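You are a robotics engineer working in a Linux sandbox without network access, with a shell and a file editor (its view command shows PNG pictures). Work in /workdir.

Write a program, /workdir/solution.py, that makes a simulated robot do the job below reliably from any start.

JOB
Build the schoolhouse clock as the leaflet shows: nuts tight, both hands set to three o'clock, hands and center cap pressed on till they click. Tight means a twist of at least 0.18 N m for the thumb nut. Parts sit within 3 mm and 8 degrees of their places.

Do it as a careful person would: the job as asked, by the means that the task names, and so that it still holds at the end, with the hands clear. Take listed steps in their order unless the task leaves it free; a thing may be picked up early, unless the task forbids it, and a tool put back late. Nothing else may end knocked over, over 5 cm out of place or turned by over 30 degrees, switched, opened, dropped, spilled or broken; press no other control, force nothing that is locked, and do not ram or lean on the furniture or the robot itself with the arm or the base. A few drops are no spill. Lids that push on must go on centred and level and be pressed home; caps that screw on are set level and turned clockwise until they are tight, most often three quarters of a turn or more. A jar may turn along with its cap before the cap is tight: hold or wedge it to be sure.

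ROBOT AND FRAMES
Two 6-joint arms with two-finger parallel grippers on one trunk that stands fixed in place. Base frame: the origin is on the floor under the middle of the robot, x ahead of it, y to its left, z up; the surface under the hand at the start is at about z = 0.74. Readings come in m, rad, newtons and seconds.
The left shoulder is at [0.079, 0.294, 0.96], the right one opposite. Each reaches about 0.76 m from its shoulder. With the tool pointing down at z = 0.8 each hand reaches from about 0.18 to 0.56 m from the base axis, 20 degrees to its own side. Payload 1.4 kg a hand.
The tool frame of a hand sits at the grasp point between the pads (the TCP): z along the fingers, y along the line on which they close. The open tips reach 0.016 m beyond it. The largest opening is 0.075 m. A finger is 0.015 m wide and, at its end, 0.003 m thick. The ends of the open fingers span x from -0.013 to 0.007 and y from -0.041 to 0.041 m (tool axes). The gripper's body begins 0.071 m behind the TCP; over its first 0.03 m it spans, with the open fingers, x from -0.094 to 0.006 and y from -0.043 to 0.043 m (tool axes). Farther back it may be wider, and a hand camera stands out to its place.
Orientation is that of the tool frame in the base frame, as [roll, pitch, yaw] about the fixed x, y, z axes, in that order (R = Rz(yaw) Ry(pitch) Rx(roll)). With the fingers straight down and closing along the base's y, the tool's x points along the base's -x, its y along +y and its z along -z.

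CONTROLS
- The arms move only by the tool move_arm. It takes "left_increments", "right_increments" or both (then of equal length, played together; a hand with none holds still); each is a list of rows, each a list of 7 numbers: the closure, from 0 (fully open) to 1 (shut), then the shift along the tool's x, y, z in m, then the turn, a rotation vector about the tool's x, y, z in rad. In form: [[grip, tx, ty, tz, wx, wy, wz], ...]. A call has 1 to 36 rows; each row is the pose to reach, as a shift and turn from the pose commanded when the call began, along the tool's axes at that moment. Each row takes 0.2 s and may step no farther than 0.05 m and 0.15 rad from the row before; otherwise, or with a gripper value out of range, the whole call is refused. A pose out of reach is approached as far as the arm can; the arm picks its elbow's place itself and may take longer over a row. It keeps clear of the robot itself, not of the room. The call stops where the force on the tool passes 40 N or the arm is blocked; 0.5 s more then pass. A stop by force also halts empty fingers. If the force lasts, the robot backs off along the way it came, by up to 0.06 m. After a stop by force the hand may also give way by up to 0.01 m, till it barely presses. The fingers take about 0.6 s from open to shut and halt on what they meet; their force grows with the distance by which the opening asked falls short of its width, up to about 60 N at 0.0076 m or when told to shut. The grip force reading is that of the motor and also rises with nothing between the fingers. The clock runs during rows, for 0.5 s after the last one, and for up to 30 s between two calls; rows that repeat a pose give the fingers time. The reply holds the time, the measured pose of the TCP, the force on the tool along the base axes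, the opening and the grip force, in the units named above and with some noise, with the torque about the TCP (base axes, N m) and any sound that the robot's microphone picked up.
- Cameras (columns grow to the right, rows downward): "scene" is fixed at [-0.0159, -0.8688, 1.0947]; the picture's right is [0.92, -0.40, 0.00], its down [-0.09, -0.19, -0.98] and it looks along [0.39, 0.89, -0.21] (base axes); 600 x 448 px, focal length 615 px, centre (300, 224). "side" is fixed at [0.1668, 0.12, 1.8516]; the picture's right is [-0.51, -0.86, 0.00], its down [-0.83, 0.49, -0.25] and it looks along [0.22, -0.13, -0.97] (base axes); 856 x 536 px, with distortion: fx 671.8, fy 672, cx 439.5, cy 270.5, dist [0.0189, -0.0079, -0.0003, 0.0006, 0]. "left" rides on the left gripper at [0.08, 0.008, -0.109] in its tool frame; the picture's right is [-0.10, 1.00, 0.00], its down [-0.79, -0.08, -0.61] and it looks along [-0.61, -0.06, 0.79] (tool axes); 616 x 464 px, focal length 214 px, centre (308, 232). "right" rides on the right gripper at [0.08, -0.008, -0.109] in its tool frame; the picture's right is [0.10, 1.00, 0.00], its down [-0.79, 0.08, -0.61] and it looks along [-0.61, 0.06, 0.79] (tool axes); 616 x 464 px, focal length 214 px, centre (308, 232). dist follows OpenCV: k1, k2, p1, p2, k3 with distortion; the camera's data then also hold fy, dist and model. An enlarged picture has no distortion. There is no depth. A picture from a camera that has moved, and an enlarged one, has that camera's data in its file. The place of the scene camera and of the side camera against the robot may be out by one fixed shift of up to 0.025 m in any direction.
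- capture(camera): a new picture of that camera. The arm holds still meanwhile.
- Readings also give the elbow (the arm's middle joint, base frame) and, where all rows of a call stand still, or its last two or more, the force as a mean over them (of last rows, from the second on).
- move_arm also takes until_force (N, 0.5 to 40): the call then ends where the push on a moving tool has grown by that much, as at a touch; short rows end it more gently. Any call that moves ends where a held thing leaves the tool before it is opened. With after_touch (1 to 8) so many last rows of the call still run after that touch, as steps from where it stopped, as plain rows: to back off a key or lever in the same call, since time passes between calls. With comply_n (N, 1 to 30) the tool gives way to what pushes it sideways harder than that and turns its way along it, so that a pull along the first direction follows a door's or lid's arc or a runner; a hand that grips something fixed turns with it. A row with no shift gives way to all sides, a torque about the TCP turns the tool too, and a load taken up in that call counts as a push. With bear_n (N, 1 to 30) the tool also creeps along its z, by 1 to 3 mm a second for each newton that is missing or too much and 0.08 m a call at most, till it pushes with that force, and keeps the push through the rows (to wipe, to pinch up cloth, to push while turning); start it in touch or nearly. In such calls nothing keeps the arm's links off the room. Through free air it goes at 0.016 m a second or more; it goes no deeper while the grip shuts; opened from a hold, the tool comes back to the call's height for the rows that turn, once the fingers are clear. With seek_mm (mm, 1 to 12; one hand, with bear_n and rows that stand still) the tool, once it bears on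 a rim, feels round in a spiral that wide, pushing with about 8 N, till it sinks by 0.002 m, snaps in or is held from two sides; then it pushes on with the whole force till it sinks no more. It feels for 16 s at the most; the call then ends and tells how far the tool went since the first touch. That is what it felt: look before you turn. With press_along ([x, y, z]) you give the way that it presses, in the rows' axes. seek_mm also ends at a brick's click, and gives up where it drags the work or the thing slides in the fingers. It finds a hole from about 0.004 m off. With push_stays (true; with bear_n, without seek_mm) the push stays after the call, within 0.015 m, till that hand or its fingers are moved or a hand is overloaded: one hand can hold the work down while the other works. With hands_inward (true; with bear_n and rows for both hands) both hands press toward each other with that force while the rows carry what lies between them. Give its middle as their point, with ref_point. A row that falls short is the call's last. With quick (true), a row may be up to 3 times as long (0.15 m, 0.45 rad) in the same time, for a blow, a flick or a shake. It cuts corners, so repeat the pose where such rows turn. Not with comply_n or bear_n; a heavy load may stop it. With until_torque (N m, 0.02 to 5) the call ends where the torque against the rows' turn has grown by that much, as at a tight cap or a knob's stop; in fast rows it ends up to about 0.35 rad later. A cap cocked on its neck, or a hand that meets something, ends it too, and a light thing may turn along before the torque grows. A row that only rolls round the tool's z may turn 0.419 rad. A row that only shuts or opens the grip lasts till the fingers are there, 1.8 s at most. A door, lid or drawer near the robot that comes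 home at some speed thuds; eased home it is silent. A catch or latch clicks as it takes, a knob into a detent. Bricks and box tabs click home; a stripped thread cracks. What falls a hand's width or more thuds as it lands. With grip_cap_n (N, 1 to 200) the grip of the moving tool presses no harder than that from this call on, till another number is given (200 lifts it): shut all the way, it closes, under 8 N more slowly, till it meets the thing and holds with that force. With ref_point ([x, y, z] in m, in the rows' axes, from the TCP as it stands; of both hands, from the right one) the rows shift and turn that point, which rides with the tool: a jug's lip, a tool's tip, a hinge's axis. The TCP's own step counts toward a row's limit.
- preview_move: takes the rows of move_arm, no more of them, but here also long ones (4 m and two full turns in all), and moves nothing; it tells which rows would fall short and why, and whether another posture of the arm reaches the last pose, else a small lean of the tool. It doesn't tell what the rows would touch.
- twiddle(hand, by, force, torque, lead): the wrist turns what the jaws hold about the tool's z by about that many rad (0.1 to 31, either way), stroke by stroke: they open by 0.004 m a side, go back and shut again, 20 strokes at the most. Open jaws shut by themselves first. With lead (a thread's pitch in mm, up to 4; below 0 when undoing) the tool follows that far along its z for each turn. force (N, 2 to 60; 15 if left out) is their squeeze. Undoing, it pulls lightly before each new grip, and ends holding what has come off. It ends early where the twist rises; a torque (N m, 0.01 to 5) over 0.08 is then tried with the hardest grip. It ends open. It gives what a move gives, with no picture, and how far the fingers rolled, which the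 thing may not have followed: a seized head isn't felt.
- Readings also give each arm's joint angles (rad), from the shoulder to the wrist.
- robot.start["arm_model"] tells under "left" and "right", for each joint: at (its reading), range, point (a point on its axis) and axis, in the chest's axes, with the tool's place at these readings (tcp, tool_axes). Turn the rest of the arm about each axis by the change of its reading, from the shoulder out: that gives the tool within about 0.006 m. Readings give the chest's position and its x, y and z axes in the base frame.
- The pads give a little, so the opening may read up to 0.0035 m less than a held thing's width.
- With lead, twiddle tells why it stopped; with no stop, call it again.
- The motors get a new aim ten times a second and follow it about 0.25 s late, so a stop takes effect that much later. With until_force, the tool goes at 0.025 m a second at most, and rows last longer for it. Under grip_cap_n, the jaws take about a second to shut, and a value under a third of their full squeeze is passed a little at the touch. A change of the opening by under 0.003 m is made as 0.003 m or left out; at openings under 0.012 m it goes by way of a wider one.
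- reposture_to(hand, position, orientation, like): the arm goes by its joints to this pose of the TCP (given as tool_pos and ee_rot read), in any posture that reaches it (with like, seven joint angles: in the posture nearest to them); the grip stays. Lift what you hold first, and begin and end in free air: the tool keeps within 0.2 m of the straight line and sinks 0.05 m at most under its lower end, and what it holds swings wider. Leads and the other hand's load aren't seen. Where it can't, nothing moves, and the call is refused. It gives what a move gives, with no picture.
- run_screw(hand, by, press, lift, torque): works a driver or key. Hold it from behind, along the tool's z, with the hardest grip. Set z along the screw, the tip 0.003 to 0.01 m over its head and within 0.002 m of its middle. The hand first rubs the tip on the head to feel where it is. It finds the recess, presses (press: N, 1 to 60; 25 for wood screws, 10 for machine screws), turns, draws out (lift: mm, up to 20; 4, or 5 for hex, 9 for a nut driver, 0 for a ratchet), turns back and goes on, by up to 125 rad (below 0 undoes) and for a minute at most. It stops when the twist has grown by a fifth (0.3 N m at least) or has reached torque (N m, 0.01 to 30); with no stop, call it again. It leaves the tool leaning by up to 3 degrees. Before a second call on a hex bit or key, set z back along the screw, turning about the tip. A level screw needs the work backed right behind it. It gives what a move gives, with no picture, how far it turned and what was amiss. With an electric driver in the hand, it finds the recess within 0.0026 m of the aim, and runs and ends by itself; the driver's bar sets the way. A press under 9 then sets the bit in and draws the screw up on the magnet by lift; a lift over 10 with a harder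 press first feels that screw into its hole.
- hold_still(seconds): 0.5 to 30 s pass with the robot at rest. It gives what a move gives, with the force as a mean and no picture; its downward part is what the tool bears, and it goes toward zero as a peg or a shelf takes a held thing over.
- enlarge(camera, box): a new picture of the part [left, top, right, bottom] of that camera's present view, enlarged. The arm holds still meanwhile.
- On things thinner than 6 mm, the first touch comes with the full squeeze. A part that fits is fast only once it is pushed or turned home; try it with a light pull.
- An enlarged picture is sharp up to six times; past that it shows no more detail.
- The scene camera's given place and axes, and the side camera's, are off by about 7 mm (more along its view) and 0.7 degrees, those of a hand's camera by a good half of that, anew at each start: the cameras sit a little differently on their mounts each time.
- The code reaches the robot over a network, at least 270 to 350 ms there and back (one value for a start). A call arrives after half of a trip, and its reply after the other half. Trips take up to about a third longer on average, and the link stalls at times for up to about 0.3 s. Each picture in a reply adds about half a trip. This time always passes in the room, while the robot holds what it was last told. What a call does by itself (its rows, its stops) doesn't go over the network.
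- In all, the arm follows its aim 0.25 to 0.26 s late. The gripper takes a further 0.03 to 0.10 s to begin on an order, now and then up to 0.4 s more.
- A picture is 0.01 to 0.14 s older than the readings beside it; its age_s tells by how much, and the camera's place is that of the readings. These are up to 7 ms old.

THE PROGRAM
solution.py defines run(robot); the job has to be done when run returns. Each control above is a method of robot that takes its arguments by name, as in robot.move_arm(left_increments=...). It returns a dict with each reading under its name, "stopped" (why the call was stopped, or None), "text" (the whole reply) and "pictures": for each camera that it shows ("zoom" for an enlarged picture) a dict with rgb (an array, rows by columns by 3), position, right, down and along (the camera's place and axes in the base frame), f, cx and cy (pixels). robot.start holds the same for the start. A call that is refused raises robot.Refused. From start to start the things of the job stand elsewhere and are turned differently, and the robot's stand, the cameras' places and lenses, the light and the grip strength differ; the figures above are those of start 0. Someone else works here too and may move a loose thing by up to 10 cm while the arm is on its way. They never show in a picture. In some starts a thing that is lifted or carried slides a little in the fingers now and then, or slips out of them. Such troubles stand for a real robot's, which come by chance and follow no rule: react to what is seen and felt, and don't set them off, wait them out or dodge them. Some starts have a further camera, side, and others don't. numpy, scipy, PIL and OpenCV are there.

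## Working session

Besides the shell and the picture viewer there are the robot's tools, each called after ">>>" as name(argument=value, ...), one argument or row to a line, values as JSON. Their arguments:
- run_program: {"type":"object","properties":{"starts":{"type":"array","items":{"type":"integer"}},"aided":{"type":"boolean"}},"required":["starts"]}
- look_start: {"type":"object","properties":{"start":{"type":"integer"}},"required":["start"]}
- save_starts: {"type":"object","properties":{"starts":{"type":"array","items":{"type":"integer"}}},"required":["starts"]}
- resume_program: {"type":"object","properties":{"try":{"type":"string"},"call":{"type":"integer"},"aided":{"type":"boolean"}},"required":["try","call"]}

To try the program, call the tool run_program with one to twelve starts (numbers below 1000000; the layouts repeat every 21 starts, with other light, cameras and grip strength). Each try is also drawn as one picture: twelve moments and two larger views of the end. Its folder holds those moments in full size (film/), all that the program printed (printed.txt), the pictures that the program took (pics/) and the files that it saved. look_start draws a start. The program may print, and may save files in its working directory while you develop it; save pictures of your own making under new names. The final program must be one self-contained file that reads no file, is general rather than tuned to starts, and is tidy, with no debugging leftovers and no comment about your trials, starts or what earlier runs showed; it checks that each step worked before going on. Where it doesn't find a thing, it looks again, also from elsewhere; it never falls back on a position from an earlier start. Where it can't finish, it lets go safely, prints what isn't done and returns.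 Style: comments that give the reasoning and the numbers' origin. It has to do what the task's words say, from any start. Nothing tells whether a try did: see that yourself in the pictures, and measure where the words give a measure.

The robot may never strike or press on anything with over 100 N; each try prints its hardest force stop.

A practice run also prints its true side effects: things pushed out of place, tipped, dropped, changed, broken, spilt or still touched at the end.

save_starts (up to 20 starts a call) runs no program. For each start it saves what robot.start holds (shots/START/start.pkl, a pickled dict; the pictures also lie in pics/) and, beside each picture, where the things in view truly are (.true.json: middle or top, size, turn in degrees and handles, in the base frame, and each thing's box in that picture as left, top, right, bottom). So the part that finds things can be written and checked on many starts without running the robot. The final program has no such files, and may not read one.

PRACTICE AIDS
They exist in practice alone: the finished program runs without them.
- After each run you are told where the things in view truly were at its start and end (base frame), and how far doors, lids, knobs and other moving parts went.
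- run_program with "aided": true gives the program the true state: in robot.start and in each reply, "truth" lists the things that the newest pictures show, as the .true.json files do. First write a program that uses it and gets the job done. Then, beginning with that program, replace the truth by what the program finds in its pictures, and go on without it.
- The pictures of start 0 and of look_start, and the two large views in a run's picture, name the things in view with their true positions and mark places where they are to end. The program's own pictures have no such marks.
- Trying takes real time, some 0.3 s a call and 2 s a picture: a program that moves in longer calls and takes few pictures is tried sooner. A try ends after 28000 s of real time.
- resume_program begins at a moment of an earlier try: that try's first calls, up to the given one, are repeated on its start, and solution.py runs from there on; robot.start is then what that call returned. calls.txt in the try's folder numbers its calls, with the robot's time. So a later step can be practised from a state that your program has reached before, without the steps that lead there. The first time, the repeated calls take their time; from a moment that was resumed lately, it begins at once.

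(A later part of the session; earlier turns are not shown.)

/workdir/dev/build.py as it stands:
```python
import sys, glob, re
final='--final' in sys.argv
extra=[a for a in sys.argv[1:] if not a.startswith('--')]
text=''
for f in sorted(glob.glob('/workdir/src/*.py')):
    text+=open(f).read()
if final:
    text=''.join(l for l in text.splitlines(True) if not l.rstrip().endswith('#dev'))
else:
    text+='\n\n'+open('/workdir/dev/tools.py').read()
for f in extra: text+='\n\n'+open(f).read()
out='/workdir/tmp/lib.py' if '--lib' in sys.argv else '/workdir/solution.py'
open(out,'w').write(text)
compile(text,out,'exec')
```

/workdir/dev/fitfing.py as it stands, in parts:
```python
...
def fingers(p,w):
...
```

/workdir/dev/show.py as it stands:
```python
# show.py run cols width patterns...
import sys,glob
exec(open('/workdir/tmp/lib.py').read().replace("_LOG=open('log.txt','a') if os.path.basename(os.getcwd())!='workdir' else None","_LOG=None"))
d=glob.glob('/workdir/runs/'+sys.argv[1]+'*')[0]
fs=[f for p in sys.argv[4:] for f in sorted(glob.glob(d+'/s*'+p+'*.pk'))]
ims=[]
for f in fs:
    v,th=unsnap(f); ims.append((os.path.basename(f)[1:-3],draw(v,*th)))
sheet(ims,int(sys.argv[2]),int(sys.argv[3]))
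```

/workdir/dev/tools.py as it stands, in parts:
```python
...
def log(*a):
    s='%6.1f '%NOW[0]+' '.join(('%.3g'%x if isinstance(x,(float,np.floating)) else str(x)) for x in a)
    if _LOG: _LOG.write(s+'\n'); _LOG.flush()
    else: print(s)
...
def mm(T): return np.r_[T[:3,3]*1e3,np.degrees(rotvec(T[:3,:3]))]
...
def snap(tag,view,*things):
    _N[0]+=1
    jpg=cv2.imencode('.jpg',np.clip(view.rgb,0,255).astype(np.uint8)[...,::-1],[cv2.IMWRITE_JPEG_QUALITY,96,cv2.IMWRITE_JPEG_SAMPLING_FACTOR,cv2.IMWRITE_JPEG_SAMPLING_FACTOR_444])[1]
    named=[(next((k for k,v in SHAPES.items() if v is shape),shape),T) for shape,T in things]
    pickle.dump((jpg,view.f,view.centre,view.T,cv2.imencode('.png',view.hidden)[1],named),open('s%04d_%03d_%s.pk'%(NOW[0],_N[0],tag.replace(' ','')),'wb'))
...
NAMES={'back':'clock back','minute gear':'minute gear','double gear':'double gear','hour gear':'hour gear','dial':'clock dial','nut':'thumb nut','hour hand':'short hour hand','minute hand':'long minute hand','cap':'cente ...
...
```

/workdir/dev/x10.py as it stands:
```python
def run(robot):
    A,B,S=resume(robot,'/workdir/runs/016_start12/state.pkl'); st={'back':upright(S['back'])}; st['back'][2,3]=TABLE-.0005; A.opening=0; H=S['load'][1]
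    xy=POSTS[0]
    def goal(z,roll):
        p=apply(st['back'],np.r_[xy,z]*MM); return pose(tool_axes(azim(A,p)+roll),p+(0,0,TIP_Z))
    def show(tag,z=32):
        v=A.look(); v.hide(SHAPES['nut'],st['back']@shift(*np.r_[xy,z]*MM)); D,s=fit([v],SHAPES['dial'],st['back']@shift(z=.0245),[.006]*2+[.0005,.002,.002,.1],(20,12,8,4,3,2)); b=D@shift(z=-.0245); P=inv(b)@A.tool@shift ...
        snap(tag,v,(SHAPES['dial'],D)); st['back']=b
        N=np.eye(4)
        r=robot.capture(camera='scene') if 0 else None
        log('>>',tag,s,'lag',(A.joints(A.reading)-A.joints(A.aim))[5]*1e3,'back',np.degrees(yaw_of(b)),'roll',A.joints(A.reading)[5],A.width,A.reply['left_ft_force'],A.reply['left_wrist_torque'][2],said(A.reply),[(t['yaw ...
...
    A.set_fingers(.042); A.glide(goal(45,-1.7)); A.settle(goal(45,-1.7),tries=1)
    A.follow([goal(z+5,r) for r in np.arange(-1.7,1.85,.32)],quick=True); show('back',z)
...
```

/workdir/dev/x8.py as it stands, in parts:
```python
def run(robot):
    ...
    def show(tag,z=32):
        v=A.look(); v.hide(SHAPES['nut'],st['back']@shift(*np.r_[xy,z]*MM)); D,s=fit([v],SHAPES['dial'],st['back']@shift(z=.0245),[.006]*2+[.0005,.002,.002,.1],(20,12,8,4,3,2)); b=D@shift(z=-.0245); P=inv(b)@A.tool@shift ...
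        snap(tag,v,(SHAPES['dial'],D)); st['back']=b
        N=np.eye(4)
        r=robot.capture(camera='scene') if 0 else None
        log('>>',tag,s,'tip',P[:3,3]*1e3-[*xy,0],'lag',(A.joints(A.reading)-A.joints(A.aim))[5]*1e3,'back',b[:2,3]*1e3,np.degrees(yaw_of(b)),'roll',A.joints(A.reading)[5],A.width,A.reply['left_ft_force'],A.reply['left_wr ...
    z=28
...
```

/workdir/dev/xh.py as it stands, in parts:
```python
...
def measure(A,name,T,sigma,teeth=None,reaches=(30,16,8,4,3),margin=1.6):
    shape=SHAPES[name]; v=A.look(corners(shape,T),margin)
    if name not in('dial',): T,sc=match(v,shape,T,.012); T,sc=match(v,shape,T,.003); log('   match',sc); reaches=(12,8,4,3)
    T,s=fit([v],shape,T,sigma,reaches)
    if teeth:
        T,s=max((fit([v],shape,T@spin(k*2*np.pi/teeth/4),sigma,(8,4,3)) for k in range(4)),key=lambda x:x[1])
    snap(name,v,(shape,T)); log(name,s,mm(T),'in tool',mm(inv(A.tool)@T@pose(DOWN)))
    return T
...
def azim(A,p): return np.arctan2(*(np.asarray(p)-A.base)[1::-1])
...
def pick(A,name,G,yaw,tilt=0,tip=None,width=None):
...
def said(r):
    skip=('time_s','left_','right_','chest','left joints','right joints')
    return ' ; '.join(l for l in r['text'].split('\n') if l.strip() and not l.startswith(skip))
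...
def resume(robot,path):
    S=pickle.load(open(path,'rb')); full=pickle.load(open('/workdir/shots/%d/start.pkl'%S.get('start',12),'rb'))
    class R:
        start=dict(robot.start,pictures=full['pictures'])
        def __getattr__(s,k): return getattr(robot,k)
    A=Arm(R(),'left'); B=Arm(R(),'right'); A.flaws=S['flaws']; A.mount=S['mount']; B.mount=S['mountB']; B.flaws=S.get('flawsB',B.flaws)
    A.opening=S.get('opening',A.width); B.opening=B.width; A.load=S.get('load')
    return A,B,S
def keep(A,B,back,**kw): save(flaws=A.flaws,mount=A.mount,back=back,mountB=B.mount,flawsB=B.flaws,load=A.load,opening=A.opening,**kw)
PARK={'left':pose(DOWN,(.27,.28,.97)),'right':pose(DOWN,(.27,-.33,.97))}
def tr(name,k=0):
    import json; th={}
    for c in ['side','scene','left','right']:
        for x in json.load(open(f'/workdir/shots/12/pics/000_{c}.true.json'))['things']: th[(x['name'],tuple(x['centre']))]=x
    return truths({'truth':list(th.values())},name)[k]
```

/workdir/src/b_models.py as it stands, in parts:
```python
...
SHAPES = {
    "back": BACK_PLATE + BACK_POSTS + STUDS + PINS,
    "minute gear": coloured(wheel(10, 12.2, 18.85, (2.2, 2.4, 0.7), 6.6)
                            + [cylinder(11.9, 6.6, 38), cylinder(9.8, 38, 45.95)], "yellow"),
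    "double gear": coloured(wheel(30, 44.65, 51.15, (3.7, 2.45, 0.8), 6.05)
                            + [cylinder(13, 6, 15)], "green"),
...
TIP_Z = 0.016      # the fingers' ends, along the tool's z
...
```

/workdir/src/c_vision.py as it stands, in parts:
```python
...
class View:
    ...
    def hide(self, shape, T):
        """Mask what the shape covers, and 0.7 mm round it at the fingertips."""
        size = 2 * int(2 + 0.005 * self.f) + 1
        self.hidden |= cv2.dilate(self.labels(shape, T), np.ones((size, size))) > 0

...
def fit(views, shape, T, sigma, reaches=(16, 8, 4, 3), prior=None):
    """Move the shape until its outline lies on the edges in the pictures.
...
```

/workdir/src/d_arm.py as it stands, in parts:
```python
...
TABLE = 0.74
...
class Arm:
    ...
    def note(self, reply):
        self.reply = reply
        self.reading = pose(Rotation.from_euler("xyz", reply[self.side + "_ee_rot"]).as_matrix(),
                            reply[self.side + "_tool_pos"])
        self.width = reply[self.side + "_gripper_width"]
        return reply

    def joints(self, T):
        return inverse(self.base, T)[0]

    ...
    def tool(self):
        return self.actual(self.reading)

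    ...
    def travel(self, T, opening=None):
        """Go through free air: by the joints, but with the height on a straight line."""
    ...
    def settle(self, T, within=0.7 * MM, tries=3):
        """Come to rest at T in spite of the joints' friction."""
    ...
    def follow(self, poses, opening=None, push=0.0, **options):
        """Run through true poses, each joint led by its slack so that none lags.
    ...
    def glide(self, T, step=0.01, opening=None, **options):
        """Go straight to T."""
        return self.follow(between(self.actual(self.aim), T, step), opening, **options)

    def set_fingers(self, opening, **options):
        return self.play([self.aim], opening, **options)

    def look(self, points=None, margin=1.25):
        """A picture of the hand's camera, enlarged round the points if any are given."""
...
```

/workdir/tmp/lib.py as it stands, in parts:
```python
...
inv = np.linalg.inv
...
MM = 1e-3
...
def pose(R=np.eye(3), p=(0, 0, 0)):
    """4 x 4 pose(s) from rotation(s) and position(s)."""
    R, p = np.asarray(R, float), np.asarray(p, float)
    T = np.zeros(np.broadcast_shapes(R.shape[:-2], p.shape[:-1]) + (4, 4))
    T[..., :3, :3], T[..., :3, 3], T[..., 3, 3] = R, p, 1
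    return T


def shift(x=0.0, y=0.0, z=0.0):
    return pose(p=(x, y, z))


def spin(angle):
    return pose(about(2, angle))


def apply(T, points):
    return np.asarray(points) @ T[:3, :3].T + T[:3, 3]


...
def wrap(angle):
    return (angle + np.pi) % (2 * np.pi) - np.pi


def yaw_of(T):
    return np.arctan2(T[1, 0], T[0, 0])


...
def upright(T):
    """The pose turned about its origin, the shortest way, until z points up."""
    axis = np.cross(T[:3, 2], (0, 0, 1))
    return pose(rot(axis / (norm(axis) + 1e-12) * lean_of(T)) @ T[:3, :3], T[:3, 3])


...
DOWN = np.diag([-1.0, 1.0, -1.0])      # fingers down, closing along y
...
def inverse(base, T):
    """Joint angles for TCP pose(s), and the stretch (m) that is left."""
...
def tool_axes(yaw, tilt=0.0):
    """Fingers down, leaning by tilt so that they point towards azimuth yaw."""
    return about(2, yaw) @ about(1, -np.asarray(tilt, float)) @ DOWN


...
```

>>> resume_program(
  try="017_start12",
  call=353,
  aided=true,
)

```text
start 12: the program ran to its end; ended at 626 s after 49 calls; force stops 0; side effects: clock hour hand is still touched; picture: runs/018_start12/film.png
truly, at the start (base frame, m): clock back middle [0.46, 0.066, 0.77], turned 85.0 degrees; minute gear middle [0.31, 0.107, 0.763], turned 84.0 degrees; double gear middle [0.26, 0.011, 0.747], turned 131.0 degrees; hour gear middle [0.527, -0.179, 0.755], turned -43.0 degrees; clock dial middle [0.403, 0.308, 0.746], turned 20.0 degrees; thumb nut middle [0.342, -0.076, 0.745], turned 39.0 degrees; thumb nut middle [0.564, -0.07, 0.745], turned 64.0 degrees; thumb nut middle [0.377, -0.19, 0.745], turned 69.0 degrees; short hour hand middle [0.284, -0.204, 0.744], turned 65.0 degrees; long minute hand middle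 [0.244, 0.332, 0.744], turned 4.0 degrees; center cap middle [0.507, -0.267, 0.745], turned 36.0 degrees; blue bead middle [0.315, -0.266, 0.748], turned -90.0 degrees; yellow bead middle [0.381, -0.266, 0.748], turned -90.0 degrees; red bead middle [0.447, -0.266, 0.748], turned -90.0 degrees; yellow bead middle [0.315, -0.332, 0.748], turned -90.0 degrees; blue bead middle [0.381, -0.332, 0.748], turned -90.0 degrees
truly, at the end (base frame, m): clock back middle [0.409, 0.011, 0.77], turned 17.0 degrees; minute gear middle [0.416, -0.009, 0.771], turned -76.0 degrees; hour gear middle [0.416, -0.009, 0.77], turned 116.0 degrees; clock dial middle [0.409, 0.01, 0.77], turned 17.0 degrees; thumb nut middle [0.391, 0.072, 0.773], turned 41.0 degrees; thumb nut middle [0.564, -0.07, 0.745], turned 64.0 degrees; thumb nut middle [0.377, -0.19, 0.745], turned 69.0 degrees; short hour hand middle [0.432, -0.011, 0.833], turned 16.0 degrees; long minute hand middle [0.244, 0.332, 0.744], turned 4.0 degrees; center cap middle [0.507, -0.267, 0.745], turned 36.0 degrees; red bead middle [0.447, -0.266, 0.748], turned -90.0 degrees; yellow bead middle [0.381, -0.266, 0.748], turned -90.0 degrees; blue bead middle [0.315, -0.266, 0.748], turned -90.0 degrees; leaflet middle [0.718, 0.038, 0.873], turned -91.0 degrees; red bead middle [0.447, -0.332, 0.748], turned -90.0 degrees; blue bead middle [0.381, -0.332, 0.748], turned -90.0 degrees
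```

```bash
cd /workdir/runs/018_start12 && sed 's/  */ /g' log.txt; tail -1 calls.txt
```

```text
 569.4 >> up 0.614 tip [ 0.56 -0.09 47.91] lag 0 back [407.19 -11.81] 18 roll 0.524 0.0423 [1.7, -0.3, -0.5] 0.02 [(52.0, 0.768)]
 574.9 >> shut 0.601 tip [ 1.73 -0.43 35.06] lag -2.24 back [407.01 -11.76] 18 roll 0.923 0.0249 [-2.0, 0.2, 0.0] -0.05 [(52.0, 0.768)]
 576.8 >> push 10 0.604 tip [-0.71 -1.23 34.49] lag 0.696 back [407.59 -9.39] 17.1 roll 0.922 0.0249 [-3.5, 2.0, 5.2] -0.03 [(52.0, 0.768)]
 576.8 moved [-0.43 1.1 1.54 -0.34 0.01 0. ] [-0.19, -0.13, -0.03]
 578.6 >> push 20 0.612 tip [-0.94 -1.44 34.26] lag 2.04 back [407.48 -8.47] 16.9 roll 0.922 0.0249 [-2.6, 0.1, 15.6] -0.02 [(52.0, 0.768)]
 578.6 moved [-0.74 1.61 3.41 -0.57 0.01 0. ] [-0.12, -0.09, -0.02]
 580.3 >> push 28 0.569 tip [-2.3 -2.03 33.05] lag 2.37 back [405.15 -7.16] 15.8 roll 0.92 0.0249 [-0.6, -0.4, 26.0] -0.01 [(52.0, 0.768)]
 580.3 moved [ 0.62 3. 5.54 -0.84 0.18 0.12] [0.06, 0.01, -0.01]
 582.1 >> turn 0.604 tip [-0.85 -1.38 33.74] lag 21.1 back [404.21 -8.12] 16.7 roll 0.883 0.0246 [0.9, -1.8, 24.6] 0.13 [(52.0, 0.768)]
 583.8 >> turn 0.616 tip [-0.7 -1.19 33.09] lag 16.4 back [404.68 -8.92] 16.8 roll 0.823 0.0246 [1.0, -0.8, 24.6] 0.07 [(52.0, 0.768)]
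 585.6 >> turn 0.593 tip [-0.58 -1.28 32.02] lag 9.41 back [404.12 -8.68] 16.9 roll 0.761 0.0244 [1.2, -2.3, 24.0] -0.05 [(52.0, 0.768)]
 587.3 >> turn 0.576 tip [-0.57 -1.27 31.38] lag 21.3 back [404.92 -9.13] 16.8 roll 0.717 0.0241 [1.8, -1.6, 22.8] 0.06 [(52.0, 0.768)]
 589.0 >> turn 0.599 tip [-0.57 -1.36 30.83] lag 36.6 back [404.43 -9.82] 16.7 roll 0.678 0.0241 [1.6, -2.3, 23.9] 0.15 [(52.0, 0.768)]
 590.7 >> turn 0.564 tip [-0.44 -1.5 30.52] lag 24.8 back [405.68 -9.86] 16.9 roll 0.611 0.0241 [0.8, -0.6, 22.8] 0.09 [(48.0, 0.768)]
 592.5 >> turn 0.579 tip [-0.54 -1.64 30.55] lag 23.7 back [405.59 -9.95] 16.7 roll 0.555 0.0241 [0.7, -1.0, 23.0] 0.13 [(45.0, 0.768)]
 594.2 >> turn 0.587 tip [-0.47 -1.53 30.81] lag 25.5 back [404.98 -10.56] 16.6 roll 0.503 0.0241 [2.1, -2.0, 22.6] 0.16 [(41.0, 0.768)]
 596.2 >> let go 0.417 tip [ 2.06 1.66 33.84] lag 1.89 back [405.64 -14.75] 17.8 roll 0.505 0.0241 [-0.9, 2.0, 0.5] 0.01 [(41.0, 0.768)]
 600.6 >> up 0.518 tip [ -2.67 -4.98 101.6 ] lag -2.03 back [407.29 -8.11] 16.5 roll 0.503 0.0423 [-1.7, 0.8, 0.1] -0.01 [(41.0, 0.768)]
 607.9 stretch 248 [ 0.48 0.2 2.29 0.63 -0.04 0.6 ]
 607.9 match 0.623
 607.9 hour hand 0.971 [ 273.71 -212.47 739.03 -0.07 0.18 66.34] in tool [ 1.53 6.95 82.03 -0.19 0.71 -1.59]
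 607.9 match 0.638
 607.9 hour hand 0.962 [ 273.66 -212.64 739.39 -0.16 0.49 66.31] in tool [ 1.69 6.92 81.67 -0.28 1. -1.56]
 612.6 match 0.666
 612.6 hour hand 0.976 [ 272.87 -212.2 739.74 -0.15 0.53 66.34] in tool [-0.42 0.19 29.62 -0.17 0.45 -1.07]
 614.5 home [-2.07 -1.58 -0.43]
 615.7 home [2.53 0.82 0.75]
 617.0 home [ 0.33 -0.18 0.36]
 618.2 grip 0.0258 0 
 620.2 match 0.502
 620.2 hour hand 0.992 [ 273.76 -212.13 822.63 -0.1 0.18 66.18] in tool [ 0.2 0.07 18.97 -0.15 0.47 -1.25]
 625.3 [ 0.66 1.02 0.82 1.28 -0.04 -0.44] 0.0219
402 625.3 s move_arm
```

```bash
cd /workdir
grep -il "sound\|crack\|click" runs/01[0-8]*/play.txt; python3 - <<'E'
s=open('dev/x8.py').read()
s=s[:s.index('    z=28')]
s+='''    z=28; B.flaws=S['flawsB']
    A.set_fingers(.042); A.glide(goal(45,-1.7)); A.settle(goal(45,-1.7),tries=1)
    A.follow([goal(z+5,r) for r in np.arange(-1.7,1.85,.32)],quick=True); show('back',z)
    p=apply(st['back'],(-.058,-.04,.028)); R=tool_axes(azim(B,p),.6); T=pose(R,p-R@(.006,0,TIP_Z))
    B.travel(shift(z=.06)@T,0); B.glide(T); B.follow([T]*3,push=[5,10,14]); log('holder',mm(inv(T)@B.tool),B.reply['right_ft_force'],said(B.reply)); A.note(B.reply)
    A.glide(goal(z+4,1.82)); A.set_fingers(0,grip_cap_n=200); T=A.tool; show('shut')
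    for k in range(1,28):
        A.follow([T@spin(.08*k)]); show('turn')
        if A.reply['left_wrist_torque'][2]>1.2: break
'''
s=s.replace("'back',b[:2,3]*1e3,","'back',").replace("'tip',P[:3,3]*1e3-[*xy,0],","")
open('dev/x10.py','w').write(s)
E
python3 dev/build.py dev/xh.py dev/x10.py
```

```text
(no output)
```

>>> resume_program(
  try="016_start12",
  call=322,
  aided=true,
)

```text
start 12: the program ran to its end; ended at 593 s after 65 calls; force stops 0; side effects: clock dial is still touched; clock nut is still touched; picture: runs/019_start12/film.png
truly, at the start (base frame, m): clock back middle [0.46, 0.066, 0.77], turned 85.0 degrees; minute gear middle [0.31, 0.107, 0.763], turned 84.0 degrees; double gear middle [0.26, 0.011, 0.747], turned 131.0 degrees; hour gear middle [0.527, -0.179, 0.755], turned -43.0 degrees; clock dial middle [0.403, 0.308, 0.746], turned 20.0 degrees; thumb nut middle [0.342, -0.076, 0.745], turned 39.0 degrees; thumb nut middle [0.564, -0.07, 0.745], turned 64.0 degrees; thumb nut middle [0.377, -0.19, 0.745], turned 69.0 degrees; short hour hand middle [0.284, -0.204, 0.744], turned 65.0 degrees; long minute hand middle [0.244, 0.332, 0.744], turned 4.0 degrees; center cap middle [0.507, -0.267, 0.745], turned 36.0 degrees; blue bead middle [0.315, -0.266, 0.748], turned -90.0 degrees; yellow bead middle [0.381, -0.266, 0.748], turned -90.0 degrees; red bead middle [0.447, -0.266, 0.748], turned -90.0 degrees; yellow bead middle [0.315, -0.332, 0.748], turned -90.0 degrees; blue bead middle [0.381, -0.332, 0.748], turned -90.0 degrees
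truly, at the end (base frame, m): clock back middle [0.455, 0.055, 0.77], turned 61.0 degrees; minute gear middle [0.474, 0.045, 0.771], turned -32.0 degrees; hour gear middle [0.474, 0.044, 0.77], turned 160.0 degrees; clock dial middle [0.455, 0.054, 0.77], turned 61.0 degrees; thumb nut middle [0.4, 0.086, 0.773], turned 11.0 degrees; thumb nut middle [0.564, -0.07, 0.745], turned 64.0 degrees; thumb nut middle [0.377, -0.19, 0.745], turned 69.0 degrees; short hour hand middle [0.284, -0.204, 0.744], turned 65.0 degrees; long minute hand middle [0.244, 0.332, 0.744], turned 4.0 degrees; center cap middle [0.507, -0.267, 0.745], turned 36.0 degrees; red bead middle [0.447, -0.266, 0.748], turned -90.0 degrees; leaflet middle [0.718, 0.038, 0.873], turned -91.0 degrees; yellow bead middle [0.381, -0.266, 0.748], turned -90.0 degrees; blue bead middle [0.315, -0.266, 0.748], turned -90.0 degrees; red bead middle [0.447, -0.332, 0.748], turned -90.0 degrees; blue bead middle [0.381, -0.332, 0.748], turned -90.0 degrees
```

```bash
cd /workdir/runs/019_start12 && sed 's/  */ /g' log.txt; tail -1 calls.txt
```

```text
 534.7 >> back 0.59 lag 0.569 back 63.4 roll 1.72 0.042 [0.7, -1.1, -0.8] -0.04 [(120.0, 0.768)]
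 543.2 holder [ 3.05 0.65 0.16 -0.14 0.52 -0.09] [0.6, -0.3, 13.3] 
 546.2 >> shut 0.604 lag -1.97 back 63.4 roll 1.72 0.0244 [-0.1, -0.5, 0.5] 0.02 [(120.0, 0.768)]
 547.9 >> turn 0.612 lag 11.9 back 63.2 roll 1.65 0.0244 [-2.4, 0.7, 0.7] 0.05 [(116.0, 0.768)]
 549.7 >> turn 0.604 lag 15.4 back 63.2 roll 1.57 0.0244 [0.8, -1.3, 0.4] 0.09 [(111.0, 0.768)]
 551.4 >> turn 0.593 lag 17.9 back 63.1 roll 1.5 0.0244 [-0.6, 0.1, -0.4] 0.09 [(107.0, 0.768)]
 553.1 >> turn 0.582 lag 13.7 back 62.9 roll 1.41 0.0244 [-0.3, -0.4, 0.1] 0.11 [(102.0, 0.768)]
 554.8 >> turn 0.594 lag 20.8 back 62.7 roll 1.34 0.0244 [1.6, -1.1, -0.5] 0.05 [(98.0, 0.768)]
 556.5 >> turn 0.574 lag 22.9 back 62.5 roll 1.27 0.0244 [0.2, 0.6, 1.0] 0.11 [(94.0, 0.768)]
 558.3 >> turn 0.593 lag 23.5 back 63.7 roll 1.19 0.0244 [-1.3, 0.8, -1.0] 0.15 [(89.0, 0.768)]
 560.0 >> turn 0.637 lag 23.3 back 63.3 roll 1.12 0.0244 [0.9, -1.1, 1.2] 0.13 [(85.0, 0.768)]
 561.8 >> turn 0.61 lag 20.9 back 63.3 roll 1.04 0.0244 [1.5, -0.3, -0.5] 0.18 [(80.0, 0.768)]
 563.6 >> turn 0.64 lag 23.5 back 62.9 roll 0.965 0.0244 [2.7, -1.0, -0.5] 0.15 [(75.0, 0.768)]
 565.3 >> turn 0.62 lag 24.1 back 63 roll 0.89 0.0244 [2.9, -1.1, -0.4] 0.17 [(71.0, 0.768)]
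 567.0 >> turn 0.63 lag 31 back 62.7 roll 0.823 0.0244 [1.4, 0.0, 0.4] 0.19 [(67.0, 0.768)]
 568.7 >> turn 0.653 lag 26.3 back 62.6 roll 0.744 0.0244 [-3.9, 3.0, -0.5] 0.21 [(62.0, 0.768)]
 570.5 >> turn 0.613 lag 24.5 back 62.2 roll 0.669 0.0244 [-2.6, 2.4, 0.5] 0.14 [(57.0, 0.768)]
 572.1 >> turn 0.601 lag 29.2 back 62.1 roll 0.601 0.0244 [-1.2, -0.1, 1.2] 0.25 [(53.0, 0.768)]
 573.8 >> turn 0.592 lag 29.6 back 62 roll 0.528 0.0244 [0.4, 0.6, 0.2] 0.2 [(48.0, 0.768)]
 575.5 >> turn 0.671 lag 32.4 back 61.9 roll 0.458 0.0244 [1.4, -1.0, 0.0] 0.24 [(44.0, 0.768)]
 577.2 >> turn 0.652 lag 31.2 back 61.7 roll 0.385 0.0244 [-0.4, 1.5, 0.2] 0.28 [(40.0, 0.768)]
 579.0 >> turn 0.61 lag 32.7 back 61.6 roll 0.314 0.0244 [-1.2, 1.1, -0.7] 0.29 [(35.0, 0.768)]
 580.7 >> turn 0.583 lag 33.6 back 61.5 roll 0.243 0.0244 [0.2, 1.5, 0.7] 0.28 [(31.0, 0.768)]
 582.4 >> turn 0.475 lag 34.4 back 61.3 roll 0.172 0.0244 [0.1, 1.2, -0.6] 0.3 [(26.0, 0.768)]
 584.1 >> turn 0.47 lag 38.4 back 61.4 roll 0.104 0.0244 [-0.2, 0.8, -0.1] 0.31 [(22.0, 0.768)]
 585.8 >> turn 0.492 lag 36.5 back 61.2 roll 0.0298 0.0244 [0.2, 0.5, 0.1] 0.32 [(17.0, 0.768)]
 587.5 >> turn 0.496 lag 39.9 back 61 roll -0.0388 0.0244 [0.1, 0.1, 0.2] 0.31 [(13.0, 0.768)]
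 589.0 >> turn 0.508 lag 88.3 back 60.7 roll -0.0624 0.0244 [2.9, -2.0, 1.1] 0.36 left hand out of reach, approached as far as the arm can: row 1 (row 1: the arm would meet the other arm; short by 0.001 m and 0.052 rad) [(12.0, 0.768)]
 590.5 >> turn 0.515 lag 153 back 60.5 roll -0.0701 0.0244 [2.7, -3.0, 1.0] 0.33 left hand out of reach, approached as far as the arm can: row 1 (row 1: the arm would meet the other arm; short by 0.003 m and 0.087 rad) ; the left forearm leant on something, up to 4 N [(11.0, 0.768)]
 592.0 >> turn 0.523 lag 222 back 60.5 roll -0.0732 0.0244 [2.7, -1.1, 0.9] 0.26 left hand out of reach, approached as far as the arm can: row 1 (row 1: the arm would meet the other arm; short by 0.002 m and 0.087 rad) [(11.0, 0.768)]
387 592.4 s capture
```

```bash
cd /workdir
cat > dev/x11.py <<'E'
def press(A,name,st,entry,final,turn):
    H=A.load[1]
    def goal(z): return st['back']@shift(z=z*MM)@spin(turn)@inv(H)
    def show(tag,again=False):
        v=A.look(); v.hide(A.load[0],A.tool@H); D,s=fit([v],SHAPES['dial'],st['back']@shift(z=.024),[.006]*2+[.002,.005,.005,.1],(30,20,12,8,4,3,2)); st['back']=b=D@shift(z=-.024); P=inv(b)@A.tool@H
        snap(tag,v,(SHAPES['dial'],D))
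        log('>>',tag,s,mm(P),A.width,A.reply[A.side+'_ft_force'],said(A.reply),[(t['yaw'],t['tilt'],t['foot_top_z'][0]) for t in A.reply.get('truth',[]) if t['name']==NAMES[name]]); return P[2,3]*1e3
    A.travel(goal(85)); log('stretch',inverse(A.base,A.reading)[1]*1e3,A.joints(A.reading)); show('above')
    A.settle(goal(72),tries=2); show('settled')
    A.glide(goal(entry+2.5),.004); show('near')
    A.glide(goal(entry-2),.003); z=show('on')
    for push in (4,8,12,16,20,24,28):
        A.follow([goal(min(z,entry)-1)],push=push); z=show('push %d'%push)
        if z<final+.5: break
    A.follow([A.tool]); A.set_fingers(A.width+.012); A.glide(shift(z=.06)@A.tool); show('after'); A.load=None
    G=measure(A,name,st['back']@shift(z=final*MM)@spin(turn),[.001,.001,.005,.01,.01,.1]); log('RESULT',mm(inv(st['back'])@G))
def run(robot):
    A,B,S=resume(robot,'/workdir/runs/018_start12/state.pkl'); st={'back':upright(S['back'])}; st['back'][2,3]=TABLE; B.load=S['loadB']; B.opening=0
    press(B,'hour hand',st,45,36.5,0)
    B.travel(PARK['right'])
    G=tr('minute hand'); pick(A,'minute hand',G,yaw_of(G)-np.pi/2-.7); log('back',np.degrees(yaw_of(st['back'])))
    press(A,'minute hand',st,54,46,np.pi/2)
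    A.travel(PARK['left'])
    G=tr('cap'); pick(B,'cap',G,azim(B,G[:3,3])+.7)
    H=B.load[1]; press(B,'cap',st,61.2,54.5,wrap(azim(B,st['back'][:3,3])+1.3+np.pi+yaw_of(pose(DOWN)@H)-np.pi-yaw_of(st['back'])))
    keep(A,B,st['back'])
E
python3 dev/build.py dev/xh.py dev/x11.py
```

```text
(no output)
```

>>> resume_program(
  try="018_start12",
  call=402,
  aided=true,
)

```text
start 12: the program ran to its end; ended at 768 s after 105 calls; force stops 0; side effects: none; picture: runs/020_start12/film.png
truly, at the start (base frame, m): clock back middle [0.46, 0.066, 0.77], turned 85.0 degrees; minute gear middle [0.31, 0.107, 0.763], turned 84.0 degrees; double gear middle [0.26, 0.011, 0.747], turned 131.0 degrees; hour gear middle [0.527, -0.179, 0.755], turned -43.0 degrees; clock dial middle [0.403, 0.308, 0.746], turned 20.0 degrees; thumb nut middle [0.342, -0.076, 0.745], turned 39.0 degrees; thumb nut middle [0.564, -0.07, 0.745], turned 64.0 degrees; thumb nut middle [0.377, -0.19, 0.745], turned 69.0 degrees; short hour hand middle [0.284, -0.204, 0.744], turned 65.0 degrees; long minute hand middle [0.244, 0.332, 0.744], turned 4.0 degrees; center cap middle [0.507, -0.267, 0.745], turned 36.0 degrees; blue bead middle [0.315, -0.266, 0.748], turned -90.0 degrees; yellow bead middle [0.381, -0.266, 0.748], turned -90.0 degrees; red bead middle [0.447, -0.266, 0.748], turned -90.0 degrees; yellow bead middle [0.315, -0.332, 0.748], turned -90.0 degrees; blue bead middle [0.381, -0.332, 0.748], turned -90.0 degrees
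truly, at the end (base frame, m): clock back middle [0.409, 0.011, 0.77], turned 17.0 degrees; minute gear middle [0.415, -0.009, 0.771], turned -76.0 degrees; hour gear middle [0.415, -0.009, 0.77], turned 117.0 degrees; clock dial middle [0.409, 0.01, 0.77], turned 17.0 degrees; thumb nut middle [0.391, 0.072, 0.773], turned 41.0 degrees; thumb nut middle [0.564, -0.07, 0.745], turned 64.0 degrees; thumb nut middle [0.377, -0.19, 0.745], turned 69.0 degrees; short hour hand middle [0.428, -0.009, 0.782], turned 2.0 degrees; long minute hand middle [0.408, 0.014, 0.791], turned 18.0 degrees; center cap middle [0.415, -0.009, 0.802], turned 97.0 degrees; red bead middle [0.447, -0.266, 0.748], turned -90.0 degrees; yellow bead middle [0.381, -0.266, 0.748], turned -90.0 degrees; blue bead middle [0.315, -0.266, 0.748], turned -90.0 degrees; leaflet middle [0.718, 0.038, 0.873], turned -91.0 degrees; red bead middle [0.447, -0.332, 0.748], turned -90.0 degrees; blue bead middle [0.381, -0.332, 0.748], turned -90.0 degrees
```

```bash
cd /workdir/runs/020_start12 && grep -v "match\|home" log.txt | sed 's/  */ /g'; tail -1 calls.txt
```

```text
 626.6 stretch 25.7 [ 0.67 1.02 0.87 1.25 -0.05 -0.45]
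 626.6 >> above 0.818 [-3.38 -4.82 77.45 -0.27 1.27 -1.22] 0.0258 [2.9, 1.5, 0.1] [(15.0, 1, 0.816)]
 634.4 >> settled 0.788 [ 2.71 2.45 76.88 0.42 -0.51 0.07] 0.0258 [-3.9, -2.5, -0.2] [(17.0, 1, 0.816)]
 637.5 >> near 0.783 [-2.25 -0.53 44.9 0.11 0.37 0.38] 0.0258 [-2.4, -1.2, 2.1] [(17.0, 0, 0.785)]
 639.5 >> on 0.782 [-2.1 -0.51 44.86 0.11 0.35 0.15] 0.0258 [2.0, 2.5, 3.2] [(17.0, 0, 0.785)]
 641.3 >> push 4 0.78 [-2.04 -0.52 44.84 0.1 0.2 0.02] 0.0258 [3.3, 2.8, 5.2] [(17.0, 0, 0.785)]
 643.1 >> push 8 0.773 [-1.95 -0.58 44.75 0.14 0.21 0.07] 0.0258 [-2.7, -2.2, 8.3] [(17.0, 0, 0.785)]
 644.9 >> push 12 0.76 [-1.9 -0.59 44.67 0.18 0.13 0.08] 0.0258 [-3.1, -2.8, 12.3] [(17.0, 1, 0.785)]
 646.6 >> push 16 0.782 [-2.62 -0.81 43.3 0.2 0.28 0.08] 0.0258 [-2.5, -3.3, 15.3] [(17.0, 9, 0.782)]
 648.3 >> push 20 0.762 [-2.66 -0.69 42.81 0.01 0.63 0.03] 0.0258 [1.4, 1.3, 20.7] [(17.0, 12, 0.781)]
 650.0 >> push 24 0.768 [-2.72 -0.58 42.62 -0.1 0.85 0.02] 0.0258 [-0.6, -1.9, 24.5] [(17.0, 12, 0.78)]
 651.7 >> push 28 0.749 [-2.82 -0.51 41.87 -0.11 0.99 -0.03] 0.0258 [0.9, -0.3, 28.7] [(17.0, 14, 0.78)]
 657.6 >> after 0.858 [-6.87 -0.73 93.13 -0.22 1.33 0.41] 0.0378 [2.8, 3.8, -0.5] [(16.0, 15, 0.78)]
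 657.6 hour hand 0.5 [407.13 -4.49 782.2 -0.62 -0.1 17.04] in tool [-6.3 0.79 71.07 -0.28 -0.92 -0.3 ]
 657.6 RESULT [-1.15 -0.45 40.93 -0.11 -0.06 -0.54]
 665.6 stretch 291 [-0.07 0.02 2.48 0.6 -0.01 -0.54]
 665.6 minute hand 0.976 [234.75 311.19 739.63 0.02 -0.02 94.04] in tool [ 9.75 -5.05 83.88 -0.22 0.31 -129.85]
 665.6 minute hand 0.96 [234.78 311.14 739.57 0.09 -0.05 93.98] in tool [ 9.71 -5.08 83.94 -0.29 0.31 -129.79]
 670.4 minute hand 0.946 [234.59 310.38 739.6 0.21 -0.1 93.97] in tool [ -2.75 0.15 32.48 -0.16 -0.06 -130.42]
 674.7 grip 0.0182 50.2 
 676.8 minute hand 0.908 [238.11 311.41 825.18 -0.49 -0.55 99.16] in tool [ 2.55 -0.11 18.25 -0.93 0.64 -135.05]
 676.8 back 17.6
 682.3 stretch 19.4 [-0.69 1.03 0.79 1.24 -0.01 0.23]
 682.3 >> above 0.583 [ 6.83 2.63 91.33 -1.43 -0. 90.42] 0.0182 [-4.1, 4.6, -0.3] [(17.0, 2, 0.83)]
 690.0 >> settled 0.614 [ 0.04 -0.35 71.78 0.28 -0.12 90.1 ] 0.0182 [1.3, -1.0, -1.3] [(17.0, 0, 0.811)]
 692.3 >> near 0.602 [-0.25 -0.14 55.9 -0.22 -0. 90.06] 0.0182 [-1.5, 2.6, -0.9] [(17.0, 1, 0.794)]
 694.2 >> on 0.605 [ 0.25 -1. 55.31 -0.46 -0.01 90.15] 0.0182 [-1.6, 0.9, -0.2] [(17.0, 2, 0.794)]
 696.0 >> push 4 0.599 [ 0.28 -0.9 53.38 -0.71 -0. 90.03] 0.0182 [1.7, -1.3, 2.9] [(17.0, 2, 0.792)]
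 697.8 >> push 8 0.64 [ 0.24 -0.78 53.35 -0.75 -0.01 90.2 ] 0.0182 [4.1, -2.6, 8.4] [(17.0, 2, 0.792)]
 699.7 >> push 12 0.62 [ 0.31 -0.9 53.3 -0.45 -0.14 90.21] 0.0182 [-5.4, 3.4, 10.1] [(17.0, 2, 0.792)]
 701.7 >> push 16 0.636 [ 0.24 -0.72 53.26 -0.55 -0.12 90.26] 0.0182 [3.3, -3.0, 17.0] [(17.0, 2, 0.792)]
 703.5 >> push 20 0.606 [ 0.38 -0.73 53.25 -0.31 -0.11 90.15] 0.0182 [-3.5, 1.7, 18.1] [(17.0, 1, 0.792)]
 705.3 >> push 24 0.645 [ 0.26 -0.78 53.21 -0.26 -0.31 90.2 ] 0.0182 [1.4, -1.4, 23.2] [(17.0, 1, 0.792)]
 707.0 >> push 28 0.631 [ 0.46 -0.95 53.17 0.21 -0.36 90.11] 0.0182 [-0.8, 0.8, 27.1] [(17.0, 1, 0.792)]
 713.2 >> after 0.574 [ -0.56 -4.04 119.75 -2.18 0.15 90.69] 0.0302 [-3.2, 3.0, 0.1] [(20.0, 23, 0.771)]
 713.2 minute hand 0.596 [408.68 -10.29 785.54 0.37 0.58 110.3 ] in tool [ 6.34 2.79 92.95 -3.39 1.3 -137.51]
 713.2 RESULT [ 1.42 -1.86 44.96 -0.01 -0.05 93.21]
 722.0 stretch 44.3 [ 0.13 0.95 1.08 1.1 -0.05 0.59]
 722.0 cap 1 [ 501.32 -259.82 738.6 0.02 -0.02 36. ] in tool [-3.95 10.77 81.5 -0.24 -0.05 8.13]
 722.0 cap 1 [ 501.34 -259.7 738.31 0.03 -0. 36. ] in tool [-4.04 10.84 81.79 -0.25 -0.04 8.13]
 726.8 cap 0.939 [ 501.86 -259.56 738.59 0.04 0.1 36. ] in tool [-1.91 -0. 27.89 -0.18 -0.28 8.53]
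 732.4 grip 0.0157 0 
 734.5 cap 0.887 [ 501.66 -258.24 818.11 -0.06 1.24 36.11] in tool [-0.62 0.16 19.12 -0.14 0.56 8.36]
 738.6 stretch 49.4 [ 0.78 0.88 1.12 1.14 -0.03 1.15]
 738.6 >> above 0.831 [-3. -5.56 77.78 0.27 1.42 87.84] 0.0157 [1.9, 1.4, 0.2] [(105.0, 1, 0.818)]
 746.4 >> settled 0.846 [ 2.29 1.85 74.43 -0.12 0.06 89.23] 0.0157 [1.6, 0.8, 0.9] [(106.0, 1, 0.815)]
 748.5 >> near 0.827 [-0.88 -0.76 62.77 0.14 0.37 89.08] 0.0157 [-0.7, -1.2, -0.7] [(106.0, 1, 0.803)]
 750.4 >> on 0.864 [ 0.16 -1.8 61.5 -0.24 0.37 88.97] 0.0157 [-2.0, -2.0, -0.1] [(106.0, 0, 0.802)]
 752.1 >> push 4 0.848 [-0.14 -1.45 60.2 0.07 0.3 88.95] 0.0157 [1.6, 1.8, 4.8] [(106.0, 1, 0.801)]
 753.8 >> push 8 0.852 [-0.05 -1.45 60.22 0.13 0.26 88.94] 0.0157 [2.0, 1.2, 8.4] [(106.0, 1, 0.801)]
 755.6 >> push 12 0.859 [-0.07 -1.47 60.14 0.14 0.09 88.94] 0.0157 [2.0, 3.1, 12.1] [(106.0, 1, 0.801)]
 757.3 >> push 16 0.828 [ 0.02 -1.55 60.06 0.2 -0.07 88.92] 0.0157 [-1.7, -2.2, 15.2] [(106.0, 2, 0.8)]
 759.0 >> push 20 0.833 [-0.08 -1.9 59.7 0.33 -0.34 88.87] 0.0157 [-2.0, -1.1, 18.6] [(105.0, 4, 0.8)]
 760.8 >> push 24 0.814 [ 0.89 0.02 53.88 0.8 -0.43 88.8 ] 0.0157 [1.2, -0.9, 9.3] [(100.0, 19, 0.795)]
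 766.6 >> after 0.887 [ -0.25 0.49 109.23 0.32 -0.53 89.12] 0.0277 [-3.3, -2.9, -0.6] [(97.0, 0, 0.796)]
 766.6 cap 0.975 [407.07 -3.34 797.71 0.51 -0.25 105.3 ] in tool [ 0.99 -0.34 71.48 -0.33 1.03 9.88]
 766.6 RESULT [ 0.68 -0.03 56.86 0.08 -0.02 87.59]
507 767.3 s enlarge
```

```bash
cd /workdir
python3 dev/show.py 020 4 380 0620 0657_*hourhand 0676 0707 0713*minutehand 0734 0766*cap 0766*after; ls runs/020*/s0657* 
```

```text
runs/020_start12/s0657_012_after.pk
runs/020_start12/s0657_013_hourhand.pk
```

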